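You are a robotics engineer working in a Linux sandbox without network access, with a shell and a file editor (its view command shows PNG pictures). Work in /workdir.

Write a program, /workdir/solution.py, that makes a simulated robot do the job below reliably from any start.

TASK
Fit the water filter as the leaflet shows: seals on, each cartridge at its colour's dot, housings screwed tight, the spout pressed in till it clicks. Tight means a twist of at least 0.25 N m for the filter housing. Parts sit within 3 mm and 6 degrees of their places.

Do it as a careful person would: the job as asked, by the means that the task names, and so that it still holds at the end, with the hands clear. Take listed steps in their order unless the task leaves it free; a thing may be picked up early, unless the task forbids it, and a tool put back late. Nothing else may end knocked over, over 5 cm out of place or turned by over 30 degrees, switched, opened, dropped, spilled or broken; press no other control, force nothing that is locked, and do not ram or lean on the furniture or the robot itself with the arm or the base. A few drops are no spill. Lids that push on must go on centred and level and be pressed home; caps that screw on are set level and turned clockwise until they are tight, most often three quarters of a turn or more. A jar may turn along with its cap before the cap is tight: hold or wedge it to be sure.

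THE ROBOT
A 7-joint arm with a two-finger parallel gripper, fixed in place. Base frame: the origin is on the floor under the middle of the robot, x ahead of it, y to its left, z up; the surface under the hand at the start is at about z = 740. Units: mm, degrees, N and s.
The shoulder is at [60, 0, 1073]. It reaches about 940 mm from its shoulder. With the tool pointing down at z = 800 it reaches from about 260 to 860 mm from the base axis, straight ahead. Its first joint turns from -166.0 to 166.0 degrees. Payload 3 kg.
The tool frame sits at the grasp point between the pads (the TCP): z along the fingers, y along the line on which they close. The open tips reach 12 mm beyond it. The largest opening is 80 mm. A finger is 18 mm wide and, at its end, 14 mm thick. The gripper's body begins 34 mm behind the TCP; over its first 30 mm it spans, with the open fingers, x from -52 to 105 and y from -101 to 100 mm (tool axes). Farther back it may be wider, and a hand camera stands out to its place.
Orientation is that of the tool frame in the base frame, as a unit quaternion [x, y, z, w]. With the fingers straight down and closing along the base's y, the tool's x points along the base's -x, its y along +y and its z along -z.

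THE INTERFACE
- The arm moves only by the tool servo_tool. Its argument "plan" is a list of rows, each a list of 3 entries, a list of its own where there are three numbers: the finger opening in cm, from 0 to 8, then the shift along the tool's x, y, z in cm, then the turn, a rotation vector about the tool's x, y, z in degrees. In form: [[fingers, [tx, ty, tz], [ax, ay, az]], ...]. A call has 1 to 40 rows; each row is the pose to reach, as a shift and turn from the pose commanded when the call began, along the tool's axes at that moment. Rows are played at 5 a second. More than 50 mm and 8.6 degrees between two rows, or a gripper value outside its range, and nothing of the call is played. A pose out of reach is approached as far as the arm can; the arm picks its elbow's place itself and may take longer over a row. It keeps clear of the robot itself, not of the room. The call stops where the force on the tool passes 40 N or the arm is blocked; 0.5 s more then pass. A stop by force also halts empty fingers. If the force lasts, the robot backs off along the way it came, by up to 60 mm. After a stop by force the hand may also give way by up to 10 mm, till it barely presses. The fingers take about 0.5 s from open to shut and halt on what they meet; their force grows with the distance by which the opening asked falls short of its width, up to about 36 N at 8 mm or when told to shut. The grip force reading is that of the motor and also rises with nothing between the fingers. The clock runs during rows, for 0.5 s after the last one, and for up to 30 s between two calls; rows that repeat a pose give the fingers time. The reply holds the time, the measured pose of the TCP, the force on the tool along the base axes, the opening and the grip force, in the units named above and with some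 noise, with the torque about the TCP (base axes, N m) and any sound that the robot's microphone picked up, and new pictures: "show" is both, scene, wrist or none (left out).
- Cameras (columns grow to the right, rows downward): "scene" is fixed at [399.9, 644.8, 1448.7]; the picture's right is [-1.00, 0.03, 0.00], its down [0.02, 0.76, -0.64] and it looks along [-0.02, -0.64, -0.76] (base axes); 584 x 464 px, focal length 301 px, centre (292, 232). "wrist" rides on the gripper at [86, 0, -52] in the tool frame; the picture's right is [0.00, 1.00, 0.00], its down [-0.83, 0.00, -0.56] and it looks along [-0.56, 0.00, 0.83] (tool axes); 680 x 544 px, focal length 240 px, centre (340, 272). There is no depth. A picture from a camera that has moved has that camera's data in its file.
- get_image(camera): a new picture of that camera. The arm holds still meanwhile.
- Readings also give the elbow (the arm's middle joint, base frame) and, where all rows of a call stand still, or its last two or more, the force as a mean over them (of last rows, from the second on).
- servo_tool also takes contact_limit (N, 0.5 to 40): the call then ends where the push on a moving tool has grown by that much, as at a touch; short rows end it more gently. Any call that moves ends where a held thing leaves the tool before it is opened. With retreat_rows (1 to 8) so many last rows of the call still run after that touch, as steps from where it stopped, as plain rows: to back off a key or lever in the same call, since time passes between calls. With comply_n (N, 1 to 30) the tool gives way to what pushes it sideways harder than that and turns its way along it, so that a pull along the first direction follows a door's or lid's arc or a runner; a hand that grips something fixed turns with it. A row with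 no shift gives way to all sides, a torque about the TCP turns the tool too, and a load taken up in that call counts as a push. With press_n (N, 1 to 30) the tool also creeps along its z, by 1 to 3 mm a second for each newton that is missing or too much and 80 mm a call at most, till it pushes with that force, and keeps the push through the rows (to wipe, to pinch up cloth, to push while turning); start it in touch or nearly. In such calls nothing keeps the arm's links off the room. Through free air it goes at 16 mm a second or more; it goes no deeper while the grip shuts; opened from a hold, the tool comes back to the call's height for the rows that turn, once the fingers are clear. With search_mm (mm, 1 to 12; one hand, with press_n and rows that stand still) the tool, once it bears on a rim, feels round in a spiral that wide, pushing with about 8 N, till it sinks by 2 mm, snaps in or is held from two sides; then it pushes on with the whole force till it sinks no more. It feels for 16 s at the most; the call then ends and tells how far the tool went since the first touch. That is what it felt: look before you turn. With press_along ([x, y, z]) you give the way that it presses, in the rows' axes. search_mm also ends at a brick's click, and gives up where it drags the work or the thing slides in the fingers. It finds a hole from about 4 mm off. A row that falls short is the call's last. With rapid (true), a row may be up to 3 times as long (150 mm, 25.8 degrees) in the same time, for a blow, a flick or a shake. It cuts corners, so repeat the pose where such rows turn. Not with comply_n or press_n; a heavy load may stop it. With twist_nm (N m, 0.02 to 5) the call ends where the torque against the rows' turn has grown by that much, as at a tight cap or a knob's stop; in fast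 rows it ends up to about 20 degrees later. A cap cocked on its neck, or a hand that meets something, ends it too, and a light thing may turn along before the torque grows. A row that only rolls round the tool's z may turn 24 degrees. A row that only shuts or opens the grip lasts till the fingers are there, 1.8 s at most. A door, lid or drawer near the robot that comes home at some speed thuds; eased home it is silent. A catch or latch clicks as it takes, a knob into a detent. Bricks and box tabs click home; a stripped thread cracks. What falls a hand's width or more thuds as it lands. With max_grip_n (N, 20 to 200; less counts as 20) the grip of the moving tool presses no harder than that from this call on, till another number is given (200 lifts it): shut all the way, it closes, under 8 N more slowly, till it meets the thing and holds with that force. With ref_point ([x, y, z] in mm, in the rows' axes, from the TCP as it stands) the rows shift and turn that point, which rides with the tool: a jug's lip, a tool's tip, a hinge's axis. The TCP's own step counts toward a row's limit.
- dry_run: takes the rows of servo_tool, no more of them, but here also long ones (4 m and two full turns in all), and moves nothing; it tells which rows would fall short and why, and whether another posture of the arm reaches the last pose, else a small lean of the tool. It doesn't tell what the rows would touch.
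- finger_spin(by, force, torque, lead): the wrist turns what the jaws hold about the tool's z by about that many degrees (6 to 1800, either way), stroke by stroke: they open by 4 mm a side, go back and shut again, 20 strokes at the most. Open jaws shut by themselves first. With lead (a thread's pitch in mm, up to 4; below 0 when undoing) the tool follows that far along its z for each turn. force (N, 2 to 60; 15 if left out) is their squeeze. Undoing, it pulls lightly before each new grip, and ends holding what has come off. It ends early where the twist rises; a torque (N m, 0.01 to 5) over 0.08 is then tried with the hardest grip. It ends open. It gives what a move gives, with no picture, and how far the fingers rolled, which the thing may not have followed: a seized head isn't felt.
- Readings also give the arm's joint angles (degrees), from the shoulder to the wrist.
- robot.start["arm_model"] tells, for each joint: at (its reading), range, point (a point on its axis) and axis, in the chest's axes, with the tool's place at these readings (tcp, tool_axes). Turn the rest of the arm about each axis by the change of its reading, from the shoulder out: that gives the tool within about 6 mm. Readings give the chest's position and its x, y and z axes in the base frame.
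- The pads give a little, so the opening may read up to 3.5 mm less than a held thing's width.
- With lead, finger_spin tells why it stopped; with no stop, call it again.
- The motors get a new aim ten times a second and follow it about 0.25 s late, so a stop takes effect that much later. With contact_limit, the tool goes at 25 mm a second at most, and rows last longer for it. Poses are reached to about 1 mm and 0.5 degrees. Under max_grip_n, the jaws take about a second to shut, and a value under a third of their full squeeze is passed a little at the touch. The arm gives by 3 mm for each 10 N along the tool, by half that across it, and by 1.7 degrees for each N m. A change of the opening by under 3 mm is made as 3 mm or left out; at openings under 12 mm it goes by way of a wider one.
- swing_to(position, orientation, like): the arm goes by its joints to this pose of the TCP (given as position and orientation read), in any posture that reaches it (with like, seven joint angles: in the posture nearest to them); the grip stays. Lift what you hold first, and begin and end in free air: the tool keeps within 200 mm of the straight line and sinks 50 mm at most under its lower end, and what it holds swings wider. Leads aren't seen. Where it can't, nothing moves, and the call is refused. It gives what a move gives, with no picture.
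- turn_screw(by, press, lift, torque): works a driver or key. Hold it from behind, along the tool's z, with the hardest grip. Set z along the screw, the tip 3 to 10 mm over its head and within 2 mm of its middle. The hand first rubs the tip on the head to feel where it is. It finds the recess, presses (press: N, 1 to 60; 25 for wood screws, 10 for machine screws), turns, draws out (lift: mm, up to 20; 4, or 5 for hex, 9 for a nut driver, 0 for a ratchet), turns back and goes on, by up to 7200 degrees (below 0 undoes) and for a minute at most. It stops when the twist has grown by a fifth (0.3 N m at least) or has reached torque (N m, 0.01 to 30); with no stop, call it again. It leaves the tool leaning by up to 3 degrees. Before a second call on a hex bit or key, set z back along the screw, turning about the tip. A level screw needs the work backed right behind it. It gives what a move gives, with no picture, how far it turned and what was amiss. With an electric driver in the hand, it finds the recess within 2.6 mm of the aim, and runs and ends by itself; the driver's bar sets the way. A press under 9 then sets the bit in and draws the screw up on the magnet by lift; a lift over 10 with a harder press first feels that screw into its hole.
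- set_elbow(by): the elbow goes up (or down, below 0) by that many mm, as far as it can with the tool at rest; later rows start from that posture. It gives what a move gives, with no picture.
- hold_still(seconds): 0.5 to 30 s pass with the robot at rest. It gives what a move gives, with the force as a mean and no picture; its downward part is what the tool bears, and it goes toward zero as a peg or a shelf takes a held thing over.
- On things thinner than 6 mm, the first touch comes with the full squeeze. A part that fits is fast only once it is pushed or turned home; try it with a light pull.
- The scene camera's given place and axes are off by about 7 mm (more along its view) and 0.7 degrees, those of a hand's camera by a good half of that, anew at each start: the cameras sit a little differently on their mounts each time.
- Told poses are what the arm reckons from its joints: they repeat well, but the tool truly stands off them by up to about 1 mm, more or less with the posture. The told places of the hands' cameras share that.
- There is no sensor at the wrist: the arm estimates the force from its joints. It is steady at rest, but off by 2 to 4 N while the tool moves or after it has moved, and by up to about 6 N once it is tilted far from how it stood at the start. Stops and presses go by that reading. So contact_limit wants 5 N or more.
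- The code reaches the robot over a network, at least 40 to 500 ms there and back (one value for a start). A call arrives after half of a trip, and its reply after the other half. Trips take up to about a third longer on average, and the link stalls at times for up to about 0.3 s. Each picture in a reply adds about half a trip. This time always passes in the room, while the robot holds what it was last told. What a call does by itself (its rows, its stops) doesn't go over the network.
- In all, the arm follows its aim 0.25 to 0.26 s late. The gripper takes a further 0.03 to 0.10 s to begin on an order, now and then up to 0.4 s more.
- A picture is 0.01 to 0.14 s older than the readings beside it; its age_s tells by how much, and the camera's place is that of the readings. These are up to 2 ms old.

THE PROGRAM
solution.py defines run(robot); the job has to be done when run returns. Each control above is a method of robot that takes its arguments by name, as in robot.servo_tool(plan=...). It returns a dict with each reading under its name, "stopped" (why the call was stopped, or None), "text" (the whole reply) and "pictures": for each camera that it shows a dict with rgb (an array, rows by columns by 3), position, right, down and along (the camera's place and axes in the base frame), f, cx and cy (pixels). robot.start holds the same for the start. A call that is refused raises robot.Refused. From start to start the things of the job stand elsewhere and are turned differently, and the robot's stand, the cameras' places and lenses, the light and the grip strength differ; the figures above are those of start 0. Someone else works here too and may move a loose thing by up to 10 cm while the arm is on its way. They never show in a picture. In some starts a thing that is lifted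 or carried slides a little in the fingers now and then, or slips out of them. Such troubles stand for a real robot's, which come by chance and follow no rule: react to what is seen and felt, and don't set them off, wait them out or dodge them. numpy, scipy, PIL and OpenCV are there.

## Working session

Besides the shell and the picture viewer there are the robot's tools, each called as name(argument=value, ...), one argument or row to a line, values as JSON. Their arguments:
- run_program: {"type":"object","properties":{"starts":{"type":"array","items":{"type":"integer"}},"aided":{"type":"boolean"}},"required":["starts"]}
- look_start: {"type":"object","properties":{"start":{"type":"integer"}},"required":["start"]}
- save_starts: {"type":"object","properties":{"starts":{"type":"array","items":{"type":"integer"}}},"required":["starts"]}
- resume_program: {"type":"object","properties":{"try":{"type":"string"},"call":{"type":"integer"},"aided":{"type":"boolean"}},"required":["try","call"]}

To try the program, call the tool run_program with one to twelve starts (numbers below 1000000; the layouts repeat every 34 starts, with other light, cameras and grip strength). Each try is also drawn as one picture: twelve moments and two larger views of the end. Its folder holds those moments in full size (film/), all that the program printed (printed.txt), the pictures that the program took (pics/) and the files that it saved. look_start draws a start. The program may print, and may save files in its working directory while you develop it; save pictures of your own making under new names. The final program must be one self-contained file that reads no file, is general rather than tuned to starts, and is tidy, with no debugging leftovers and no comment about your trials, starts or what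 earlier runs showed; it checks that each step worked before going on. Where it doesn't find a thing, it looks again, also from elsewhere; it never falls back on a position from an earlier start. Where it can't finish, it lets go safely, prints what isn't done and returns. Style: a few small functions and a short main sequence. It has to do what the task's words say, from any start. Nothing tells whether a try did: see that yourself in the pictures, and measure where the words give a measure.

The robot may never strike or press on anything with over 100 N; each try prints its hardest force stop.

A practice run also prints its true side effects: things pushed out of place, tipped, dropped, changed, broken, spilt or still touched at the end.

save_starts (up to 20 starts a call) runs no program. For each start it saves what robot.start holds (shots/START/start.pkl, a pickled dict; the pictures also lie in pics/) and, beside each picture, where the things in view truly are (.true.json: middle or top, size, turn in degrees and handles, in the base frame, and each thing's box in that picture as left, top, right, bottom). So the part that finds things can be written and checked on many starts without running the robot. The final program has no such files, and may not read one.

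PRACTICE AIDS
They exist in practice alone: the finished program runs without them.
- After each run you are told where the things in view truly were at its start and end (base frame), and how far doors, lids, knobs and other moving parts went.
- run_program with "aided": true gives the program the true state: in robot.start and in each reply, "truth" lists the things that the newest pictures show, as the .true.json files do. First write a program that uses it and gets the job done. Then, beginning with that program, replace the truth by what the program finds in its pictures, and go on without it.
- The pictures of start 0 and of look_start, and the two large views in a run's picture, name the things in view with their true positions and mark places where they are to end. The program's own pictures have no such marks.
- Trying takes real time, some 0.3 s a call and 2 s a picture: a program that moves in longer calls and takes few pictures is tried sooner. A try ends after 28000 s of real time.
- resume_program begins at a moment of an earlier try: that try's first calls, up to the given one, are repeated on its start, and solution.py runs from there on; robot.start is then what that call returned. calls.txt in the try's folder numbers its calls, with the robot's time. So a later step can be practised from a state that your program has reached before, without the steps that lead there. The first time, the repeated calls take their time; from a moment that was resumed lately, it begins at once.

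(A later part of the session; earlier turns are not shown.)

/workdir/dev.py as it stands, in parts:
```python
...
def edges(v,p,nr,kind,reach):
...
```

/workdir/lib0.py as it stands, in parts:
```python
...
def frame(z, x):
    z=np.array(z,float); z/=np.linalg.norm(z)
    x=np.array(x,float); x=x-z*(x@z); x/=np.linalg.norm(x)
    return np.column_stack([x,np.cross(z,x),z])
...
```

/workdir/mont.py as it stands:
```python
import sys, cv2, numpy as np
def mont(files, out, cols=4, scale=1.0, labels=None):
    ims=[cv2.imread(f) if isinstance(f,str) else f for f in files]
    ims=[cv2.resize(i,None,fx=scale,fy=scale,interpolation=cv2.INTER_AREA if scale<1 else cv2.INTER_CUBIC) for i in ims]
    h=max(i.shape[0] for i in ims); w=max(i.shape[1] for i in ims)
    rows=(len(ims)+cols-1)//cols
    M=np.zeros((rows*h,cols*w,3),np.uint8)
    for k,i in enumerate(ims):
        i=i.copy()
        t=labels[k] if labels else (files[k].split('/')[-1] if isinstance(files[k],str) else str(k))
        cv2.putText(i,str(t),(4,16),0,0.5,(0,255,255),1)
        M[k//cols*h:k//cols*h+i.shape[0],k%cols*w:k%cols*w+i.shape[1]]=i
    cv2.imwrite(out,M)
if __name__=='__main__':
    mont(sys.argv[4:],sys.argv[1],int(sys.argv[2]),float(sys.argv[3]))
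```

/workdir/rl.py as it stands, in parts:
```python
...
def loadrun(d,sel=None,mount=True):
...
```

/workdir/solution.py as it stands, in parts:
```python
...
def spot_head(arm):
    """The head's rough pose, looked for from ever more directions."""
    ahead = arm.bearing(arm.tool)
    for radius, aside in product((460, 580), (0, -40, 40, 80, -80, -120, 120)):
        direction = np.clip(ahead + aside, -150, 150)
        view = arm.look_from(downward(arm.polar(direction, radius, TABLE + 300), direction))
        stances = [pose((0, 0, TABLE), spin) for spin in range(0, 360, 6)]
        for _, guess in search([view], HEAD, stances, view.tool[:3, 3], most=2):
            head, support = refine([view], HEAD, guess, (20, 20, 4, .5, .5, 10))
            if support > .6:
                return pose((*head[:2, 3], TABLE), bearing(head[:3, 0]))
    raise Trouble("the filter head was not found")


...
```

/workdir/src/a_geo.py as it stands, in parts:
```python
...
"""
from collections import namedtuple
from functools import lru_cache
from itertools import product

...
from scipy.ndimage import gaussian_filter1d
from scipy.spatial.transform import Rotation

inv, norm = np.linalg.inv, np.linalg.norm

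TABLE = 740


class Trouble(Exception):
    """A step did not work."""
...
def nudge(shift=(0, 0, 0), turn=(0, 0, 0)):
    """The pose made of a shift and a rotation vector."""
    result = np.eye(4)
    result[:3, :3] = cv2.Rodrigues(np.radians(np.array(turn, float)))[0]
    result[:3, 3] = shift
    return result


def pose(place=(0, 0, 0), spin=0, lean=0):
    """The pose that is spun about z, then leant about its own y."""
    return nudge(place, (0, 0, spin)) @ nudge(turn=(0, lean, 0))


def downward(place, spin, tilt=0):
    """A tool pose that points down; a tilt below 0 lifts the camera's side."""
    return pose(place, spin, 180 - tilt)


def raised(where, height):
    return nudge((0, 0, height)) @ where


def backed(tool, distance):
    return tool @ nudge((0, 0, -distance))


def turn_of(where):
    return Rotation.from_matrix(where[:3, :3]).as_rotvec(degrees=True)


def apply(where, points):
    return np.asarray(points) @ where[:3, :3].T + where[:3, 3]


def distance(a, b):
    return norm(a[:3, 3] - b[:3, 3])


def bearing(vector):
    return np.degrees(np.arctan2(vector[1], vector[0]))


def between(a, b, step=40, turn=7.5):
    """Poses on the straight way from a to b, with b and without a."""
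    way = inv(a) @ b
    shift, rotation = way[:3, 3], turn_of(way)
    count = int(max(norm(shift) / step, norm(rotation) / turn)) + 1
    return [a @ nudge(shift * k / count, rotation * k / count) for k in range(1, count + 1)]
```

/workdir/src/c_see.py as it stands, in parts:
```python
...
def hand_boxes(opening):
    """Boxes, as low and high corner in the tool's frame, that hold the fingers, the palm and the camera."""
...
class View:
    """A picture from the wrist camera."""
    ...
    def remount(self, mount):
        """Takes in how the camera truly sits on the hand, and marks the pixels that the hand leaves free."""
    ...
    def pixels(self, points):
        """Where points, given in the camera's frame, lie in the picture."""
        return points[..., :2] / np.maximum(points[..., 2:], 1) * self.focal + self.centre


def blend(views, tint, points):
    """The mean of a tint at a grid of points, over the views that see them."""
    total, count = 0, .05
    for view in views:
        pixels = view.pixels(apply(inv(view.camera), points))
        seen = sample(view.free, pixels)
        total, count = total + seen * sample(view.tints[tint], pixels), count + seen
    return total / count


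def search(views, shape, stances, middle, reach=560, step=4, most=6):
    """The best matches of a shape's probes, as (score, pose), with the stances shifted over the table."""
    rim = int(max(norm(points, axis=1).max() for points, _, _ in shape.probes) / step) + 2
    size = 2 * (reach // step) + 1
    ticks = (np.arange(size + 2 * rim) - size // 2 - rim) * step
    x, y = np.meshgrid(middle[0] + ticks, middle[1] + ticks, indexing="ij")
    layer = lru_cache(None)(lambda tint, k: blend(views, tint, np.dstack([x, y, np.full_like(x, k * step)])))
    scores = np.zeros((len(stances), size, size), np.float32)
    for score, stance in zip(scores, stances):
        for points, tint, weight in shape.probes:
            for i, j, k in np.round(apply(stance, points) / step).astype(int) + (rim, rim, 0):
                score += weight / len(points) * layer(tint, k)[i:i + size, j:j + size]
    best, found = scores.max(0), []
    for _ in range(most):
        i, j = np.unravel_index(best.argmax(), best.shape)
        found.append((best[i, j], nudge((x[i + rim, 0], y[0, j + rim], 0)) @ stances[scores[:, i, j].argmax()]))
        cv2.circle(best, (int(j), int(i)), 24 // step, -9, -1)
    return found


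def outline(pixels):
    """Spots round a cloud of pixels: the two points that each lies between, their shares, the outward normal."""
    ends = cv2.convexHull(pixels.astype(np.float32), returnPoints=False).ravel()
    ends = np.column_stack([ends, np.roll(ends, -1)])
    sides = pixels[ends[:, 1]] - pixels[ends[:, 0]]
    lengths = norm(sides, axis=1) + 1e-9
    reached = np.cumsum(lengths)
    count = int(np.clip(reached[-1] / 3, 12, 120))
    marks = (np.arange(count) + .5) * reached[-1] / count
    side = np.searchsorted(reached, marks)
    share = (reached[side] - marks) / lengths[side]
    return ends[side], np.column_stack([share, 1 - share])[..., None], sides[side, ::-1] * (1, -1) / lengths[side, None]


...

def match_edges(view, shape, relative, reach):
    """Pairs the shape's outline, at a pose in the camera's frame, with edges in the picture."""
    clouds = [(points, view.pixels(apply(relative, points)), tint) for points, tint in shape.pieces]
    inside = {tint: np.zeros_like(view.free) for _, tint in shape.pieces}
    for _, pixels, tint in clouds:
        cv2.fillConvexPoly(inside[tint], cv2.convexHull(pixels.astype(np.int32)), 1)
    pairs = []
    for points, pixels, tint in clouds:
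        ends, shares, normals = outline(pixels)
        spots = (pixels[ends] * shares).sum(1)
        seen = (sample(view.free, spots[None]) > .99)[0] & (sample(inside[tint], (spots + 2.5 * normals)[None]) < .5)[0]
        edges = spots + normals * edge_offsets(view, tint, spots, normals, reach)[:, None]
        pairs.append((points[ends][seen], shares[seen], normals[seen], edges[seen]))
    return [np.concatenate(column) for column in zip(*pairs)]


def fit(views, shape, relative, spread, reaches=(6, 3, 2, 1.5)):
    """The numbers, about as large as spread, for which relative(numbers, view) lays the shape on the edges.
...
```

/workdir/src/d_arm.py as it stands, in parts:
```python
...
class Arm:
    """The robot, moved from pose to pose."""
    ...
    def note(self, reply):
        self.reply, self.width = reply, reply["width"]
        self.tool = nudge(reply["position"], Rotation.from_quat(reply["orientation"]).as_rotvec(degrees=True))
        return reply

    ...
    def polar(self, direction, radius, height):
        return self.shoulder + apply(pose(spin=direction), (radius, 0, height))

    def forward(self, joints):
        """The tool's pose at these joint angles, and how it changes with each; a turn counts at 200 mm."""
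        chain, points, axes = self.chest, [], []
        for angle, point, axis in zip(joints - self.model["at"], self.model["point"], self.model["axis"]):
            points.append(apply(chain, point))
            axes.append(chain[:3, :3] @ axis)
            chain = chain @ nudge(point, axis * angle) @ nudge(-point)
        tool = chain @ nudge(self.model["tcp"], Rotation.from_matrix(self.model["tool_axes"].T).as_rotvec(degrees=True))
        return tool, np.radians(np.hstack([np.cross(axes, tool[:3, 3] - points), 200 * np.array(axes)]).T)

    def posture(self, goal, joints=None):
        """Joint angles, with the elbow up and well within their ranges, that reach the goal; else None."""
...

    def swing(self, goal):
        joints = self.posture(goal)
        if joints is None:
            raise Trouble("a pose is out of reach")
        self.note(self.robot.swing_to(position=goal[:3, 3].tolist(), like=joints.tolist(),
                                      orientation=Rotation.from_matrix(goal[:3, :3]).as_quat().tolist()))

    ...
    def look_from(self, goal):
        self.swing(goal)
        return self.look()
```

```bash
cd /workdir && cat > src/b_shapes.py <<'E'
# ---------------------------------------------------------------- what the things are like

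def rod(radius, bottom, top, where=np.eye(4)):
    """Points on the side of a cylinder round the z axis of a pose."""
    angles = np.linspace(0, 2 * np.pi, 32 if radius > 8 else 16, endpoint=False)
    levels = np.linspace(bottom, top, int(np.ceil((top - bottom) / 8)) + 1)
    return apply(where, [(radius * np.cos(a), radius * np.sin(a), z) for z in levels for a in angles])


def block(low, high, step=8):
    """Points that fill a box."""
    return np.array(list(product(*(np.linspace(a, b, int(np.ceil((b - a) / step)) + 1) for a, b in zip(low, high)))))


def tube(radius, line):
    """Short rods along a line in the x-z plane."""
    return [rod(radius, 0, norm(b - a), pose(a, 0, bearing((b - a)[[2, 0]]))) for a, b in zip(line, line[1:])]


def stances(height, lean=0, spins=(0,)):
    """The ways in which a thing may rest on the table."""
    return [pose((0, 0, TABLE + height), spin, lean) for spin in spins]


def grips(place, tilts, spins=range(0, 360, 15)):
    """Poses of the tool in a part's frame."""
    return [pose(spin=spin) @ downward(place, 0, tilt) for spin in spins for tilt in tilts]


@dataclass(eq=False)
class Kind:
    name: str
    pieces: list    # convex clouds of points, each with the tint that it shows against its background
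    probes: list    # points that should (weight above 0) or should not show a tint
    stances: list
    count: int = 1
    grips: list = ()
    opening: float = 0   # of the fingers round it
    width: float = 0     # as it reads in the grip
    squeeze: float = 0
    rise: float = 0      # how far above its seat it is free


@dataclass(eq=False)
class Thing:
    kind: Kind
    pose: np.ndarray

    def points(self):
        return apply(self.pose, np.vstack([points for points, _ in self.kind.pieces]))


PINS = [pose((along, 0, 0)) for along in (-85, 0, 85)]
SOCKET = pose((155, 0, 0))
DOT = (-27.1, -45.4, 30)
HEAD = Kind(
    "filter head",
    [(np.vstack([block((-129 + e, -60 + e, z), (189 - e, 44 - e, z)) for e, z in ((1.2, 1.2), (0, 4), (0, 26), (1.2, 28.8), (4, 30))]), "plain"),
     (rod(11.8, 30, 50, SOCKET), "blue")]
    + [(rod(21.5, 30, 46, pin), "plain") for pin in PINS]
    + [(np.vstack([rod(5.9, 46, 64.5, pin), rod(4.4, 66, 66, pin)]), "blue") for pin in PINS],
    [(block((-115, -50, 28), (175, 34, 28), 42), "white", 1),
     (block((-115, -74, 0), (175, -74, 0), 30), "plain", -1),
     (block((-150, -40, 0), (-150, 30, 0), 70), "plain", -.3),
     (apply(SOCKET, [(0, 0, 40), (0, 0, 48)]), "blue", .5),
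     (block((-85, 0, 56), (85, 0, 56), 85), "blue", .5)],
    stances(0, 0, range(0, 360, 6)))

SLOPE = pose(spin=90, lean=36)
LEAFLET = Kind(
    "leaflet",
    [(apply(SLOPE, block((0, -215, 0), (0, 215, 330), 12)), "plain")],
    [(apply(SLOPE, block((0, -200, 8), (0, 200, 88), 80)), "plain", 1),
     (apply(SLOPE, block((0, -222, 8), (0, 222, 8), 500)), "plain", -.3),
     (block((-200, -8, 0), (200, -8, 0), 40), "plain", -.7)],
    stances(0, 0, range(-20, 21, 2)))

REST = Kind(
    "seal rest",
    [(block((-125, y - 4, 0), (125, y + 4, 12)), "orange") for y in (-15, 15)],
    [(block((-120, -15, 8), (120, 15, 8), 30), "orange", 1),
     (block((-120, -30, 8), (120, 30, 8), 60), "orange", -1),
     (block((-134, -15, 8), (134, 15, 8), 300), "orange", -.2)],
    stances(0, 0, range(0, 180, 3)))

STAND = Kind(
    "spout stand",
    [(rod(35, 0, 6), "orange"), (rod(13, 6, 26), "orange")],
    [(rod(27, 4, 4), "orange", 1), (rod(44, 4, 4), "orange", -1)],
    stances(0))

SEAL = Kind(
    "seal",
    [(np.vstack([rod(r, z, z) for r, z in ((25, -2), (26.4, -1.4), (27, 0), (26.4, 1.4), (25, 2))]), "black")],
    [(rod(25, 0, 0), "black", 1), (rod(17, 0, 0), "black", -.5), (rod(33, 0, 0), "black", -.5)],
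    stances(14) + stances(2), count=3,
    grips=[downward((0, 24.5, 6), spin, tilt) for spin in (0, 180) for tilt in range(-30, 31, 5)],
    opening=20, width=5.6, squeeze=20, rise=48)

CARTRIDGES = {tint: Kind(
    tint + " cartridge",
    [(np.vstack([rod(17.5, -34, 34), rod(16.5, -35, -35), rod(16.5, 35, 35)]), "plain")],
    [(rod(8, -28, 20)[::3], tint, 1), (rod(28, -20, 20)[::5], "plain", -.7), (block((0, 0, -48), (0, 0, 48), 96), tint, -.3)],
    stances(35) + stances(17.5, 90, range(0, 180, 10)),
    grips=grips((0, 0, 20), (0, 15, -15, 30, -30, 45, -45, 53, -53, 90, -90)),
    opening=62, width=33.8, squeeze=20, rise=35) for tint in ("white", "black", "orange")}

HOUSING = Kind(
    "housing",
    [(rod(28, -50, -36.5), "blue"), (rod(25, -36.5, 35), "plain"), (rod(26.3, 35, 50), "blue")],
    [(np.vstack([rod(24, -43, -43), rod(24, 43, 43)]), "blue", 1),
     (np.vstack([rod(38, -43, -43), rod(38, 43, 43)]), "blue", -.5),
     (rod(8, -10, 10), "blue", -.5)],
    stances(50) + stances(27.2, 91.1, range(0, 180, 10)), count=3,
    grips=grips((0, 0, 39), (0, 15, -15, 30, -30, 45, -45, 55, -55, 90, -90, 105, -105, 120, -120)),
    opening=78, width=52.9, squeeze=200, rise=90)

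NECK = np.array([(30 - 30 * np.cos(a), 0, 106 + 30 * np.sin(a)) for a in np.linspace(0, np.pi, 9)] + [(60, 0, 92)])
SPOUT = Kind(
    "spout",
    [(points, "plain") for points in [rod(6, 0, 20), rod(9, 20, 48), rod(5, 48, 106)] + tube(5, NECK)],
    [(NECK, "plain", 1), (np.vstack([NECK + (0, 14, 0), NECK - (0, 14, 0)]), "plain", -1)],
    stances(7, 1.3, range(0, 360, 4)),
    grips=grips((4, 0, 117), range(-30, 31, 10), (0, 180)),
    opening=34, width=9, squeeze=200, rise=35)


E
python - <<'E'
s=open('/workdir/src/a_geo.py').read()
s=s.replace('from collections import namedtuple\n','from dataclasses import dataclass\n')
s=s.replace('''def between(a, b''','''def lean_of(where):
    """The angle between a pose's z and the vertical."""
    return np.degrees(np.arccos(np.clip(where[2, 2], -1, 1)))


def between(a, b''')
open('/workdir/src/a_geo.py','w').write(s)
s=open('/workdir/src/c_see.py').read()
s=s.replace('''def blend(views, tint, points):
    """The mean of a tint at a grid of points, over the views that see them."""
    total, count = 0, .05''','''def blend(views, tint, points, unseen=0):
    """The mean of a tint at a grid of points, over the views that see them."""
    total, count = .05 * unseen, .05''')
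a=s.index('def search('); b=s.index('def outline(')
s=s[:a]+'''def grid(middle, reach, height=0):
    ticks = np.arange(-reach, reach + 1, CELL)
    return np.stack(np.meshgrid(middle[0] + ticks, middle[1] + ticks, [height], indexing="ij"), -1)[:, :, 0]


def search(views, kind, origin, reach, allowed=None, most=1):
    """The poses, best first, at which a kind's probes suit the views, within reach of a pose on the table."""
    rim = int(max(norm(points, axis=1).max() for points, _, _ in kind.probes) / CELL) + 2
    layer = lru_cache(None)(lambda tint, k: blend(views, tint, apply(origin, grid((0, 0), reach + rim * CELL, k * CELL))))
    cells = grid((0, 0), reach)
    size = len(cells)
    scores = np.zeros((len(kind.stances), size, size), np.float32)
    for score, stance in zip(scores, kind.stances):
        for points, tint, weight in kind.probes:
            for i, j, k in np.round(apply(stance, points) / CELL).astype(int) + (rim, rim, 0):
                score += weight / len(points) * layer(tint, k)[i:i + size, j:j + size]
    best = scores.max(0)
    if allowed:
        best[~allowed(apply(origin, cells))] = -9
    for _ in range(most):
        i, j = np.unravel_index(best.argmax(), best.shape)
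        yield origin @ nudge(cells[i, j]) @ kind.stances[scores[:, i, j].argmax()]
        cv2.circle(best, (int(j), int(i)), 24 // CELL, -9, -1)


'''+s[b:]
s=s.replace('def grid(middle, reach, height=0):\n    ticks = np.arange(-reach, reach + 1, CELL)\n    return np.stack(np.meshgrid(middle[0] + ticks, middle[1] + ticks, [height]','def grid(reach, height=0):\n    ticks = np.arange(-reach, reach + 1, CELL)\n    return np.stack(np.meshgrid(ticks, ticks, [height]').replace('grid((0, 0), ','grid(')
s=s.replace('''    for _, pixels, tint in clouds:
        cv2.fillConvexPoly(inside[tint], cv2.convexHull(pixels.astype(np.int32)), 1)''','''    for _, pixels, tint in clouds:
        for covered in {tint, "plain"} & set(inside):
            cv2.fillConvexPoly(inside[covered], cv2.convexHull(pixels.astype(np.int32)), 1)''')
s=s.replace('shape.pieces','kind.pieces').replace('view, shape,','view, kind,').replace('views, shape,','views, kind,')
open('/workdir/src/c_see.py','w').write(s)
s=open('/workdir/src/a_geo.py').read().replace('TABLE = 740\n','TABLE = 740     # height of the table\nCELL = 4        # of the grids in which things are searched for\n'); open('/workdir/src/a_geo.py','w').write(s)
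s=open('/workdir/src/b_shapes.py').read().replace('pose((0, 0, TABLE + height), spin, lean)','pose((0, 0, height), spin, lean)'); open('/workdir/src/b_shapes.py','w').write(s)
E
cat > src/e_find.py <<'E'
# ---------------------------------------------------------------- finding things

def refine(views, kind, guess, spread=(20, 20, 0, 0, 0, 20)):
    """The pose near the guess, moved along the base's axes, that suits the pictures best, and how well."""
    def moved(numbers):
        return nudge(guess[:3, 3] + numbers[:3], numbers[3:]) @ nudge(-guess[:3, 3]) @ guess

    numbers, support = fit(views, kind, lambda x, view: inv(view.camera) @ moved(x), np.array(spread))
    return moved(numbers), support


def on_table(where):
    return pose((*where[:2, 3], TABLE), bearing(where[:3, 0]))


def spot_head(arm):
    """The head's rough pose, looked for from ever more directions."""
    ahead = arm.bearing(arm.tool)
    for radius, aside in product((460, 580), (0, 40, -40, 80, -80, 120, -120)):
        direction = np.clip(ahead + aside, -150, 150)
        view = arm.look_from(downward(arm.polar(direction, radius, TABLE + 300), direction))
        for guess in search([view], HEAD, on_table(arm.tool), 560, most=2):
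            head, support = refine([view], HEAD, guess, (20, 20, 4, .5, .5, 10))
            if support > .6:
                return on_table(head)
    raise Trouble("the filter head was not found")


def circle(arm, head):
    """Close views from all sides of the head."""
    stops = (-30, 200, -90), (-30, 160, 0), (90, 200, 0), (90, 200, 90), (0, 160, 180), (90, 200, 180)
    return [arm.look_from(downward(apply(head, (along, 0, height)), arm.bearing(head) + spin)) for along, height, spin in stops]


def sweep(arm, head, shift=0):
    """Views of the whole table, from the far side and from the near side."""
    ahead = arm.bearing(head) + shift
    far = [downward(arm.polar(ahead + aside, 700, TABLE + 290), ahead + aside + 180, -18) for aside in (28, 0, -34)]
    near = [downward(arm.polar(ahead + aside, 470, TABLE + 290), ahead + aside) for aside in (-34, 0, 24)]
    return [arm.look_from(goal) for goal in far + near]


def calibrate(arm, views, rough):
    """The head's exact pose. Finds, along with it, how the camera truly sits on the hand."""
    def head(numbers):
        return rough @ pose((*numbers[:2], 0), numbers[2])

    numbers, support = fit(views, HEAD, lambda x, view: inv(view.told @ nudge(x[3:6], x[6:])) @ head(x),
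                           np.array([20, 20, 5, 8, 8, 8, 1, 1, 1]), (14, 9, 5, 3, 2, 1.5))
    print('calib', numbers.round(2), round(support, 2))  # DEV
    if support < .6:
        raise Trouble("the filter head could not be measured")
    arm.mount = nudge(numbers[3:6], numbers[6:])
    for view in views:
        view.remount(arm.mount)
    return head(numbers)


def read_dots(views, head):
    """The colours of the dots, pin by pin."""
    dots = np.array([[apply(head @ pin, DOT) for pin in PINS]])
    shown = {tint: blend(views, tint, dots)[0] for tint in CARTRIDGES}
    return max(permutations(CARTRIDGES), key=lambda order: sum(shown[tint][k] for k, tint in enumerate(order)))


def table_edges(views, head):
    """The green table's outline, as rows (a, b, c) for which a x + b y + c is the distance beyond an edge."""
    cells = apply(head, grid(720))
    green = cv2.erode((blend(views, "plain", cells, 1) < .4).astype(np.uint8), np.ones((5, 5)))
    labels = cv2.connectedComponents(green)[1]
    return ConvexHull(cells[labels == np.bincount(labels[labels > 0]).argmax(), :2]).equations


def cap_end(views, housing):
    """A lying housing's pose, turned round if the other end is the one that is closed."""
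    def closed(where):
        end = where @ nudge((0, 0, 43))
        facing = [view for view in views if (inv(end) @ view.camera)[2, 3] > .35 * distance(end, view.camera)]
        return np.mean(blend(facing, "blue", rod(3, 0, 0, end)[None], .6))

    return max(housing, pose(housing[:3, 3], bearing(-housing[:3, 2]), lean_of(housing)), key=closed)


class Bench:
    """What is on the table."""

    def __init__(self, arm):
        self.arm = arm
        rough = spot_head(arm)
        close, wide = circle(arm, rough), sweep(arm, rough)
        self.head = Thing(HEAD, calibrate(arm, close + wide, rough))
        self.dots = read_dots(close, self.head.pose)
        self.edges = table_edges(wide, self.head.pose)
        self.leaflet = Thing(LEAFLET, next(search(wide, LEAFLET, self.head.pose @ nudge((0, 240, 0)), 160)))
        self.fitted, self.loose = [], []
        self.update(wide)

    def inset(self, points):
        """How far points lie within the table's edges."""
        return -(points[..., :2] @ self.edges[:, :2].T + self.edges[:, 2]).max(-1)

    def is_open(self, points):
        """Whether points lie over the table, beside the head and the leaflet."""
        to_head, to_leaflet = (apply(inv(thing.pose), points) for thing in (self.head, self.leaflet))
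        on_head = (abs(to_head[..., :2] - (30, -8)) < (165, 58)).all(-1)
        return (self.inset(points) > 0) & ~on_head & ((abs(to_leaflet[..., 0]) > 220) | (to_leaflet[..., 1] < -8))

    def find(self, views, kind):
        """The loose things of a kind."""
        wanted, found = kind.count - sum(thing.kind is kind for thing in self.fitted), []
        for guess in search(views, kind, self.head.pose, 640, self.is_open, wanted + 3) if wanted else ():
            where, support = refine(views, kind, guess)
            if kind is HOUSING and lean_of(where) > 45:
                where, support = refine(views, kind, cap_end(views, where))
            print('   cand', kind.name, where[:3, 3], round(support, 2)) if VERBOSE else 0  # DEV
            if support > .42 and all(distance(where, other.pose) > 30 for other in found):
                found.append(Thing(kind, where))
            if len(found) == wanted:
                break
        return found

    def update(self, views):
        self.loose = [thing for kind in (REST, STAND, SEAL, HOUSING, *CARTRIDGES.values()) for thing in self.find(views, kind)]
        for stand in self.of(STAND):
            self.loose.append(Thing(SPOUT, next(search(views, SPOUT, stand.pose, 0))))
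        for rest, seal in product(self.of(REST), self.of(SEAL)):
            along = (inv(rest.pose) @ seal.pose)[0, 3]
            seal.pose = pose(seal.pose[:3, 3], bearing(rest.pose[:3, 0]) + np.copysign(90, along))

    def of(self, kind):
        return [thing for thing in self.loose if thing.kind is kind]

    def things(self):
        return [self.head, self.leaflet] + self.fitted + self.loose


E
sed -i 's/from itertools import product/from itertools import permutations, product/; s/^from scipy.spatial.transform/from scipy.spatial import ConvexHull\nfrom scipy.spatial.transform/; s/^TABLE = 740 /VERBOSE = False  # DEV\nTABLE = 740 /' src/a_geo.py
cat > t10.py <<'E'
from rl import *
import rl
def bench_of(L,V):
    b=Bench.__new__(Bench); H=L['state']['head']; wide=V[-6:]
    b.head=Thing(HEAD,H); b.dots=read_dots(V[-12:-6],H); b.edges=table_edges(wide,H)
    b.leaflet=Thing(LEAFLET, next(search(wide, LEAFLET, H @ nudge((0, 240, 0)), 160))); b.fitted=[]; b.update(wide)
    a=Arm.__new__(Arm)
    class R: start=L['start']
    b.arm=Arm(R); b.arm.note(L['log'][-1])
    return b
def check(b,T):
    out=''
    for th in b.loose:
        k=th.kind.name; w=th.pose
        c=apply(w,(28,0,71.3)) if k=='spout' else w[:3,3]+(0,0,{'spout stand':14,'seal rest':6}.get(k,0))
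        tt=[t for t in T if t['name'].endswith(k) and norm(c-t['centre'])<15]
        if not tt: out+=' ??%s%s'%(k,c); continue
        e='%.1f'%norm(c-tt[0]['centre'])
        if k=='housing' and tt[0]['tilt']>45: e+='/%.0f'%((bearing(w[:3,2])-tt[0]['yaw']+180)%360-180)
        if k=='spout': e+='/%.0f'%((bearing(w[:3,0])+90-tt[0]['yaw']+180)%360-180)
        out+=' %s:%s'%(k[:2]+k[-1],e)
    return out
if __name__=='__main__':
  for d in sorted(glob.glob(sys.argv[1])):
    L,V=loadrun(d); V=V[-12:]; t0=time.time()
    T={ (t['name'],tuple(t['centre'])):t for v in V for t in v.truth}.values()
    b=bench_of(L,V); print(d[9:],len(b.loose),[x[0] for x in b.dots],(inv(b.head.pose)@b.leaflet.pose)[:2,3],check(b,T),'%.1fs'%(time.time()-t0))
E
python t10.py 'runs/015_*'
```

```text
start0 12 ['w', 'b', 'o'] [ 24. 192.]  set:1.0 spd:0.3 sel:1.2 sel:1.1 sel:1.4 hog:0.3/-0 hog:0.9/0 hog:0.4/0 whe:0.5 ble:1.1 ore:0.9 spt:1.9/-3 4.3s
start1 12 ['w', 'b', 'o'] [ 64. 200.]  set:2.1 spd:2.5 sel:1.8 sel:1.8 sel:2.4 hog:2.1/0 hog:1.2/0 hog:2.1/-0 whe:0.9 ??black cartridge[222.06 138.38 757.5 ] ore:0.9 spt:2.4/-1 4.5s
start13 12 ['w', 'b', 'o'] [ 32. 196.]  set:2.0 spd:2.6 sel:1.6 sel:1.8 sel:1.3 hog:2.6/0 hog:2.7/0 hog:1.7/-0 whe:1.9 ble:0.9 ore:2.0 spt:3.7/2 4.6s
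start2 12 ['w', 'b', 'o'] [ 20. 188.]  set:0.7 spd:0.3 sel:1.0 sel:0.6 sel:1.4 hog:0.6/-0 hog:0.5/-0 hog:0.4 whe:0.1 ble:1.1 ore:0.4 spt:2.6/-4 4.3s
start3 12 ['w', 'b', 'o'] [ 72. 184.]  set:1.1 spd:0.6 sel:1.2 sel:1.1 sel:1.1 hog:0.5/-0 hog:0.8/-0 hog:0.6/-0 whe:0.7 ble:1.7 ore:0.6 spt:1.0/3 4.1s
start30 12 ['w', 'b', 'o'] [-20. 192.]  set:1.6 spd:0.1 sel:1.5 sel:0.8 sel:1.6 hog:1.0/0 hog:1.1/-1 hog:0.6 whe:0.8 ??black cartridge[133.46 273.79 757.5 ] ore:1.6 spt:0.5/2 3.9s
start31 12 ['w', 'b', 'o'] [  8. 188.]  set:0.6 spd:0.5 sel:1.2 sel:0.7 sel:1.1 hog:0.6/-1 hog:0.4/-0 hog:0.7/0 whe:0.4 ble:1.4 ore:0.5 spt:2.9/5 3.8s
start4 12 ['w', 'b', 'o'] [ 36. 188.]  set:1.2 spd:1.4 sel:1.5 sel:1.5 sel:1.9 hog:1.0/-0 hog:1.2/0 hog:0.7 whe:1.3 ble:1.4 ore:1.1 spt:1.4/4 4.0s
```

```bash
cd /workdir && python - <<'E'
s=open('/workdir/src/c_see.py').read()
s=s.replace('''        yield origin @ nudge(cells[i, j]) @ kind.stances[scores[:, i, j].argmax()]''','''        yield best[i, j], origin @ nudge(cells[i, j]) @ kind.stances[scores[:, i, j].argmax()]''')
s=s.replace("The poses, best first, at which a kind's probes suit the views, within reach of a pose on the table.","Scores and poses, best first, at which a kind's probes suit the views, within reach of a pose on the table.")
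open('/workdir/src/c_see.py','w').write(s)
s=open('/workdir/src/e_find.py').read()
s=s.replace("for guess in search([view], HEAD","for _, guess in search([view], HEAD")
s=s.replace("nudge((0, 240, 0)), 160)))","nudge((0, 240, 0)), 160))[1])").replace("stand.pose, 0))))","stand.pose, 0))[1]))")
s=s.replace("(self.inset(points) > 0)","(self.inset(points) > 12)")
a=s.index("        wanted, found ="); b=s.index("    def update(")
s=s[:a]+'''        wanted, matches, found = kind.count - sum(thing.kind is kind for thing in self.fitted), [], []
        for score, guess in search(views, kind, self.head.pose, 640, self.is_open, wanted + 3) if wanted else ():
            where, support = refine(views, kind, guess)
            if kind is HOUSING and lean_of(where) > 45:
                where, support = refine(views, kind, cap_end(views, where))
            print('   cand', kind.name, where[:3, 3], round(score, 2), round(support, 2)) if VERBOSE else 0  # DEV
            if support > .4 and score > .25:
                matches.append((score * support, where))
        for _, where in sorted(matches, key=lambda match: -match[0]):
            if all(distance(where, other.pose) > 30 for other in found):
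                found.append(Thing(kind, where))
        return found[:wanted]

'''+s[b:]
open('/workdir/src/e_find.py','w').write(s)

s=open('/workdir/src/d_arm.py').read()
a=s.index("    def swing(")
s=s[:a]+'''    def arc(self, start, goal):
        """Poses on the way that the joints take from start to goal."""
        first, last = self.posture(start, np.array(self.reply["joint angles"])), self.posture(goal)
        if first is None or last is None:
            return None
        count = int(abs(last - first).max() / 12) + 1
        return [start] + [self.forward(first + (last - first) * k / count)[0] for k in range(1, count)] + [goal]

    def swing(self, goal):
        joints = self.posture(goal)
        if joints is None:
            raise Trouble("a pose is out of reach")
        self.note(self.robot.swing_to(position=goal[:3, 3].tolist(), like=joints.tolist(),
                                      orientation=Rotation.from_matrix(goal[:3, :3]).as_quat().tolist()))

    def play(self, poses, **options):
        """Plays poses as rows. Gives why it stopped, or None."""
        ways = [inv(self.tool) @ goal for goal in poses]
        plan = [[self.opening / 10, (way[:3, 3] / 10).tolist(), turn_of(way).tolist()] for way in ways]
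        return self.note(self.robot.servo_tool(plan=plan, **options))["stopped"]

    def move(self, *goals, **options):
        """Goes straight from goal to goal, and raises Trouble if it is stopped."""
        rows = [row for a, b in zip((self.tool, *goals), goals) for row in between(a, b)]
        for k in range(0, len(rows), 20):
            stopped = self.play(rows[k:k + 20], **options)
            if stopped:
                raise Trouble(stopped)

    def settle(self, goal):
        for _ in range(3):
            if distance(self.tool, goal) > .5 or norm(turn_of(inv(self.tool) @ goal)) > .3:
                self.move(goal)

    def feel(self, goal, force=7):
        """Goes slowly toward the goal; tells whether it met something on the way."""
        return bool(self.play(between(self.tool, goal), contact_limit=force))

    def jaws(self, opening, **options):
        self.opening = opening
        self.play([self.tool] * 3, **options)

    def look(self):
        self.play([self.tool] * 2, show="wrist")
        view = View(self.reply["pictures"]["wrist"], self.tool, self.width)
        view.remount(self.mount)
        return view

    def look_from(self, goal):
        self.swing(goal)
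        return self.look()


'''
open('/workdir/src/d_arm.py','w').write(s)
E
sed -i 's/nudge((0, 240, 0)), 160)));/nudge((0, 240, 0)), 160))[1]);/' t10.py
cat > src/f_plan.py <<'E'
# ---------------------------------------------------------------- planning

def gap(points, boxes):
    """The least distance from points to boxes."""
    points = points[norm(points, axis=1) < 260]
    beyond = np.maximum(abs(points[:, None] - boxes.mean(1)) - (boxes[:, 1] - boxes[:, 0]) / 2, 0)
    return norm(beyond, axis=2).min(initial=50)


class Room:
    """Tells how far the hand, and what it holds, keep from the things on the table."""

    def __init__(self, things, opening, touched=()):
        self.boxes = hand_boxes(opening)
        self.corners = np.vstack([block(low, high, 1000) for low, high in self.boxes[4:]])
        self.all = np.vstack([thing.points() for thing in things])
        self.untouched = np.vstack([thing.points() for thing in things if thing not in touched])

    def __call__(self, tool, held=None):
        tips = apply(tool, self.boxes[[0, 2]].reshape(-1, 3) @ np.eye(3))
        gaps = [gap(apply(inv(tool), self.untouched), self.boxes[:4]), gap(apply(inv(tool), self.all), self.boxes[4:]),
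                apply(tool, self.corners)[:, 2].min() - TABLE]
        if held:
            own = Thing(held.kind, np.eye(4)).points()
            gaps.append(gap(apply(inv(tool @ held.pose), self.all), np.array([[own.min(0), own.max(0)]])))
        return min(gaps)


def is_handy(tool):
    """Whether the tool points down well enough, with its fingers side by side."""
    return lean_of(tool) > 123 and abs(tool[2, 1]) < .1


def effort(arm, room, tool, rise):
    """How awkward it is to work at a pose, and the wrist's roll there; infinite where it can't be done."""
    clear = min(room(tool), room(backed(tool, 25)), room(backed(tool, 60)), room(raised(tool, rise / 2)))
    joints = arm.posture(tool) if clear > 3 else None
    if joints is None or any(arm.posture(near, joints) is None for near in (backed(tool, BACK), raised(tool, rise))):
        return np.inf, 0
    return 4 * max(0, 16 - clear) + 1.5 * max(0, 58 - joints[3]) + max(0, abs(joints[4]) - 40) / 2, joints[6]


def choose(bench, part, goals):
    """The easiest grip on a part and goal for it, or None."""
    arm, kind = bench.arm, part.kind
    others = [thing for thing in bench.things() if thing is not part]
    rooms = Room(others, kind.opening, bench.of(REST) if kind is SEAL else ()), Room(others, kind.width + 16, [bench.head])
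    known = {}

    def cost(end, tool):
        key = end, (tool.round(1) + 0).tobytes()
        if key not in known:
            known[key] = effort(arm, rooms[end], tool, kind.rise)
        return known[key]

    pairs = [(360 - lean_of(part.pose @ grip) - lean_of(goal @ grip), grip, goal)
             for grip in kind.grips if is_handy(part.pose @ grip) for goal in goals if is_handy(goal @ grip)]
    best, chosen = np.inf, None
    for tilts, grip, goal in sorted(pairs, key=lambda pair: pair[0]):
        first, roll = cost(0, part.pose @ grip) if tilts / 2 < best else (np.inf, 0)
        if tilts / 2 + first < best:
            second, last_roll = cost(1, goal @ grip)
            total = tilts / 2 + first + second + abs(last_roll - roll) / 20 + abs(last_roll + 45) / 40
            if total < best:
                best, chosen = total, (grip, goal)
    print('   choose', kind.name, round(best, 1), len(known), chosen and [(round(180 - lean_of(t)), round(bearing(t[:3, 1]) - 90 - arm.bearing(t)) % 360) for t in (part.pose @ chosen[0], chosen[1] @ chosen[0])])  # DEV
    return chosen


def free_spots(bench, part, count=3):
    """Clear places on the table, handy for the arm and near the part, as poses."""
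    arm = bench.arm
    spots = np.array([arm.polar(arm.bearing(part.pose) + aside, radius, TABLE) for aside in range(-70, 71, 3) for radius in range(420, 701, 20)])
    clear = cKDTree(np.vstack([thing.points()[:, :2] for thing in bench.things() if thing is not part])).query(spots[:, :2])[0]
    merit = np.minimum(np.minimum(clear, bench.inset(spots) - 30), 110) - norm(spots - part.pose[:3, 3], axis=1) / 12
    merit -= abs(norm((spots - arm.shoulder)[:, :2], axis=1) - 540) / 8
    found = []
    for _ in range(count):
        found.append(spots[merit.argmax()])
        merit[norm(spots - found[-1], axis=1) < 70] = -np.inf
    return [nudge(spot) for spot in found]


def spun(where, step=15):
    return [nudge(where[:3, 3], (0, 0, spin)) @ nudge(-where[:3, 3]) @ where for spin in range(0, 360, step)]


E
cat > src/g_act.py <<'E'
# ---------------------------------------------------------------- handling

def at_height(tool, height):
    return raised(tool, max(0, height - tool[2, 3]))


def rise(arm):
    """Takes the empty hand up, clear of all things."""
    above = at_height(arm.tool, CLEAR)
    while arm.posture(above) is None and norm((above[:3, 3] - arm.shoulder)[:2]) > 700:
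        above = nudge(apply(pose(spin=arm.bearing(above)), (-10, 0, 0))) @ above
    if distance(above, arm.tool) > 3:
        arm.move(above)


def hover(arm, goal):
    """Brings the empty hand to a pose from above."""
    rise(arm)
    above = at_height(goal, CLEAR)
    while arm.posture(above) is None and norm((above[:3, 3] - arm.shoulder)[:2]) > 700:
        above = nudge(apply(pose(spin=arm.bearing(above)), (-10, 0, 0))) @ above
    arm.swing(above)
    arm.move(goal)


def close_on(arm, kind, tool):
    """Goes in to a pose and shuts the fingers there."""
    arm.move(backed(tool, 45), contact_limit=12)
    arm.settle(backed(tool, 45))
    if arm.feel(tool):
        raise Trouble(f"the hand met something on its way to the {kind.name}")
    arm.settle(tool)
    arm.jaws(0, max_grip_n=kind.squeeze)
    if abs(arm.width - kind.width) > 2:
        raise Trouble(f"the grip on the {kind.name} reads {arm.width} mm")


def take(bench, part, grip):
    """Picks a part up. Gives it back as a thing in the tool's frame."""
    arm, kind = bench.arm, part.kind
    arm.opening = 80
    hover(arm, backed(part.pose @ grip, BACK))
    where, support = refine([arm.look()], kind, part.pose, (10, 10, 0, 0, 0, 0 if kind is SEAL else 10))
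    print('   take', kind.name, where[:3, 3], 'moved', where[:3, 3] - part.pose[:3, 3], round(support, 2), TRUTH(arm, kind, where))  # DEV
    if support < .35 or distance(where, part.pose) > 10:
        raise Trouble(f"the {kind.name} is not where it was")
    arm.opening = kind.opening
    close_on(arm, kind, where @ grip)
    bench.loose.remove(part)
    bench.held = Thing(kind, inv(arm.tool) @ where)
    arm.move(raised(arm.tool, kind.rise))


def carry(bench, goal):
    """Takes the held part to a pose of the tool, no higher than it has to."""
    arm = bench.arm
    room = Room(bench.things(), arm.width)
    for height in range(TABLE, CLEAR + 100, 15):
        way = arm.arc(at_height(arm.tool, height), at_height(goal, height))
        if way and all(room(row, bench.held) > 8 for a, b in zip(way, way[1:]) for row in between(a, b, 15, 5)):
            print('   carry at', height)  # DEV
            return arm.move(*way, goal)
    raise Trouble("there is no free way for the part")


def measure_held(bench):
    """Looks at how the part sits in the fingers."""
    held = bench.held
    numbers, support = fit([bench.arm.look()], held.kind,
                           lambda x, view: inv(view.camera) @ view.tool @ nudge(x[:3], x[3:]) @ held.pose, np.array([4, .5, 4, 1, 5, 1]))
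    print('   held', numbers, round(support, 2), TRUTH(bench.arm, held.kind, bench.arm.tool @ held.pose), TRUTH(bench.arm, held.kind, bench.arm.tool @ nudge(numbers[:3], numbers[3:]) @ held.pose))  # DEV


def lower(bench, goal, beyond=4):
    """Lowers the held part toward a pose till it bears on something. Gives how far above the pose it is then."""
    arm, held = bench.arm, bench.held
    tool = goal @ inv(held.pose)
    carry(bench, raised(tool, held.kind.rise))
    measure_held(bench)
    arm.settle(raised(tool, held.kind.rise))
    arm.feel(raised(tool, -beyond), 6)
    print('   lowered', (arm.tool - tool)[:3, 3], arm.reply['force'], TRUTH(arm, held.kind, arm.tool @ held.pose))  # DEV
    return (arm.tool - tool)[2, 3]


def release(bench, extra=16):
    arm = bench.arm
    arm.jaws(min(80, arm.width + extra))
    bench.held = None
    arm.move(backed(arm.tool, BACK))


def move_aside(bench, part):
    """Puts a part on a free spot: upright if that can be done, else lying where it is easy to stand it up."""
    spots = free_spots(bench, part)
    for stance in part.kind.stances[:2]:
        chosen = choose(bench, part, [goal for spot in spots for goal in spun(spot @ stance) if not lean_of(goal) or handy_end(bench, goal)])
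        if chosen:
            take(bench, part, chosen[0])
            if lower(bench, chosen[1]) > 5:
                raise Trouble(f"the {part.kind.name} met something as it was set down")
            release(bench)
            bench.loose.append(Thing(part.kind, chosen[1]))
            return bench.loose[-1]
    raise Trouble(f"there is no way to take the {part.kind.name}")


def handy_end(bench, lying):
    return abs((bearing(lying[:3, 2]) - bench.arm.bearing(lying)) % 360 - 180) < 80


def fetch(bench, kind, goals):
    """Picks up a part of a kind so that it can be put at one of the goals. Gives that goal."""
    if not bench.of(kind):
        raise Trouble(f"no {kind.name} was found")
    part = min(bench.of(kind), key=lambda thing: lean_of(thing.pose) + distance(thing.pose, goals[0]) / 10)
    for _ in range(4):
        chosen = choose(bench, part, goals) if lean_of(part.pose) < 45 else None
        if chosen:
            take(bench, part, chosen[0])
            return chosen[1]
        part = move_aside(bench, part)
    raise Trouble(f"the {kind.name} can't be taken upright")


# ---------------------------------------------------------------- the steps

def inspect(bench, kind, seat):
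    """The pose of a part at its seat, as the hand's camera sees it now, and how well."""
    where, support = refine([bench.arm.look()], kind, seat, (2, 2, 4, 3, 3, 5 if kind is SPOUT else 0))
    print('   inspect', kind.name, (where - seat)[:3, 3], round(lean_of(where), 1), round(support, 2), TRUTH(bench.arm, kind, seat))  # DEV
    return where, support


def put_seal(bench, seat):
    arm = bench.arm
    goal = fetch(bench, SEAL, spun(raised(seat, 20)))
    lower(bench, goal)
    outward = arm.tool[:3, 3] - goal[:3, 3]
    arm.opening = 12
    arm.play([nudge(outward * (1, 1, 0) / 8) @ arm.tool] * 4)
    bench.held = None
    arm.move(raised(arm.tool, 25))
    arm.opening = 80
    arm.move(backed(arm.tool, 50))
    inspect(bench, SEAL, seat)


def put_cartridge(bench, seat, kind):
    lower(bench, fetch(bench, kind, spun(seat)))
    release(bench)
    inspect(bench, kind, seat)


def put_housing(bench, seat):
    arm = bench.arm
    lower(bench, fetch(bench, HOUSING, spun(raised(seat, 6))))
    if lean_of(arm.tool) < 178:
        release(bench)
        arm.opening = 70
        tool = downward(apply(seat, (0, 0, 45)), arm.bearing(seat) + 45)
        hover(arm, backed(tool, 45))
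        close_on(arm, HOUSING, tool)
    bench.held = None
    for _ in range(4):
        reply = arm.note(arm.robot.finger_spin(by=400, force=20, torque=.4, lead=3))
        print('   spin', reply.get('fingers rolled'), reply['stopped'], arm.tool[:3, 3], reply['joint angles'])  # DEV
        if reply["stopped"]:
            break
    arm.opening = 72
    arm.move(backed(arm.tool, BACK))
    inspect(bench, HOUSING, seat)


def put_spout(bench, seat):
    arm = bench.arm
    lower(bench, fetch(bench, SPOUT, [seat]))
    for force in (15, 22, 30):
        arm.play([arm.tool] * 10, press_n=force, press_along=(-arm.tool[2, :3]).tolist())
        print('   press', force, arm.tool[:3, 3], arm.reply.get('heard'), arm.reply['force'])  # DEV
        if arm.reply.get("heard"):
            break
    arm.play([raised(arm.tool, 0)] * 2)
    release(bench)
    inspect(bench, SPOUT, seat)


def steps(bench):
    """The leaflet's steps: the kind of part, its seat, and what fits it."""
    head = bench.head.pose
    pins = [head @ pin for pin in PINS]
    yield from ((SEAL, raised(pin, 32), put_seal) for pin in pins)
    yield from ((CARTRIDGES[tint], raised(pin, 81), partial(put_cartridge, kind=CARTRIDGES[tint])) for pin, tint in zip(pins, bench.dots))
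    yield from ((HOUSING, raised(pin, 85), put_housing) for pin in pins)
    yield SPOUT, head @ SOCKET @ pose((0, 0, 30), -90), put_spout


def run(robot):
    arm = Arm(robot)
    bench = Bench(arm)
    _STATE.update(head=bench.head.pose, mount=arm.mount)  # DEV
    for kind, seat, put in steps(bench):
        for attempt in range(3):
            try:
                print(f'[{len(_LOG)}]', kind.name)  # DEV
                put(bench, seat)
                bench.fitted.append(Thing(kind, seat))
                break
            except Trouble as trouble:
                print(f"{kind.name}: {trouble}")
                arm.look()  # DEV
                if bench.held:
                    return
                arm.opening = kind.opening
                arm.move(backed(arm.tool, 40))
                arm.opening = 80
                rise(arm)
                bench.update(sweep(arm, bench.head.pose))
        else:
            return
    rise(arm)
E
sed -i 's/^CELL = 4 /CLEAR = TABLE + 220     # a height at which the empty hand passes over all things\nBACK = 75       # how far the hand stands back to look at a part\nCELL = 4 /; s/from functools import lru_cache/from functools import lru_cache, partial/; s/import ConvexHull/import ConvexHull, cKDTree/' src/a_geo.py
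sed -i 's/self.fitted, self.loose = \[\], \[\]/self.fitted, self.loose, self.held = [], [], None/' src/e_find.py
cat > src/z_dev.py <<'E'


def TRUTH(arm, kind, where):  # DEV
    c = apply(where, (28, 0, 71.3)) if kind is SPOUT else where[:3, 3]  # DEV
    ts = [t for t in arm.reply.get('truth') or [] if t['name'].endswith(kind.name)]  # DEV
    if not ts: return ''  # DEV
    t = min(ts, key=lambda t: norm(c - t['centre']))  # DEV
    return 'T%s tilt %s/%.0f' % ((t['centre'] - c).round(1), t['tilt'], lean_of(where)) + (' yaw %.1f' % ((t['yaw'] - 90 - bearing(where[:3, 0]) + 180) % 360 - 180) if kind is SPOUT else '')  # DEV
E
cat > t11.py <<'E'
from t10 import *
for d in sorted(glob.glob(sys.argv[1])):
    L,V=loadrun(d); V=V[-12:]; t0=time.time()
    b=bench_of(L,V); print(d[9:],len(b.loose))
    for kind,seat,put in steps(b):
        t0=time.time()
        part = min(b.of(kind), key=lambda thing: lean_of(thing.pose) + distance(thing.pose, seat) / 10)
        goals=[seat] if kind is SPOUT else spun(raised(seat,{SEAL:20,HOUSING:6}.get(kind,0)))
        for _ in range(4):
            c=choose(b,part,goals) if lean_of(part.pose)<45 else None
            if c: break
            spots=free_spots(b,part)
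            for stance in kind.stances[:2]:
                c=choose(b,part,[g for s in spots for g in spun(s@stance) if not lean_of(g) or handy_end(b,g)])
                if c: break
            if not c: print('FAIL'); break
            b.loose.remove(part); part=Thing(kind,c[1]); b.loose.append(part)
        b.loose.remove(part); b.fitted.append(Thing(kind,seat)); 
        if time.time()-t0>4: print('      %.1fs'%(time.time()-t0))
E
python t11.py 'runs/015_start[02]'
```

```text
start0 12
   choose seal 49.5 50 [(0, 164), (0, 157)]
   choose seal 50.1 50 [(0, 173), (0, 130)]
   choose seal 3.8 26 [(0, 167), (0, 138)]
   choose white cartridge 0.4 48 [(0, 55), (0, 50)]
   choose black cartridge 0.1 48 [(0, 41), (0, 42)]
   choose orange cartridge 0.4 48 [(0, 56), (0, 50)]
   choose housing inf 4 None
   choose housing inf 10 None
FAIL
   choose housing 86.4 136 [(36, 122), (55, 120)]
   choose housing 0.3 48 [(0, 45), (0, 42)]
   choose housing 57.3 136 [(46, 293), (45, 111)]
   choose housing 0.2 48 [(0, 51), (0, 50)]
   choose spout 6.4 4 [(1, 86), (0, 357)]
start2 12
   choose seal 59.2 98 [(10, 156), (10, 149)]
   choose seal 13.4 82 [(10, 158), (10, 166)]
   choose seal 13.7 128 [(10, 163), (10, 173)]
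   choose white cartridge 8.8 48 [(0, 21), (0, 27)]
   choose black cartridge 31.1 168 [(30, 7), (30, 3)]
   choose orange cartridge 1.0 48 [(0, 8), (0, 10)]
   choose housing 0.1 48 [(0, 42), (0, 42)]
   choose housing 104.5 70 [(36, 88), (55, 115)]
   choose housing 0.4 48 [(0, 55), (0, 48)]
   choose housing inf 4 None
   choose housing 13.2 33 [(1, 113), (1, 116)]
   choose housing 72.7 136 [(36, 116), (55, 120)]
   choose housing 0.4 48 [(0, 45), (0, 40)]
   choose spout 5.9 3 [(1, 62), (0, 347)]
```

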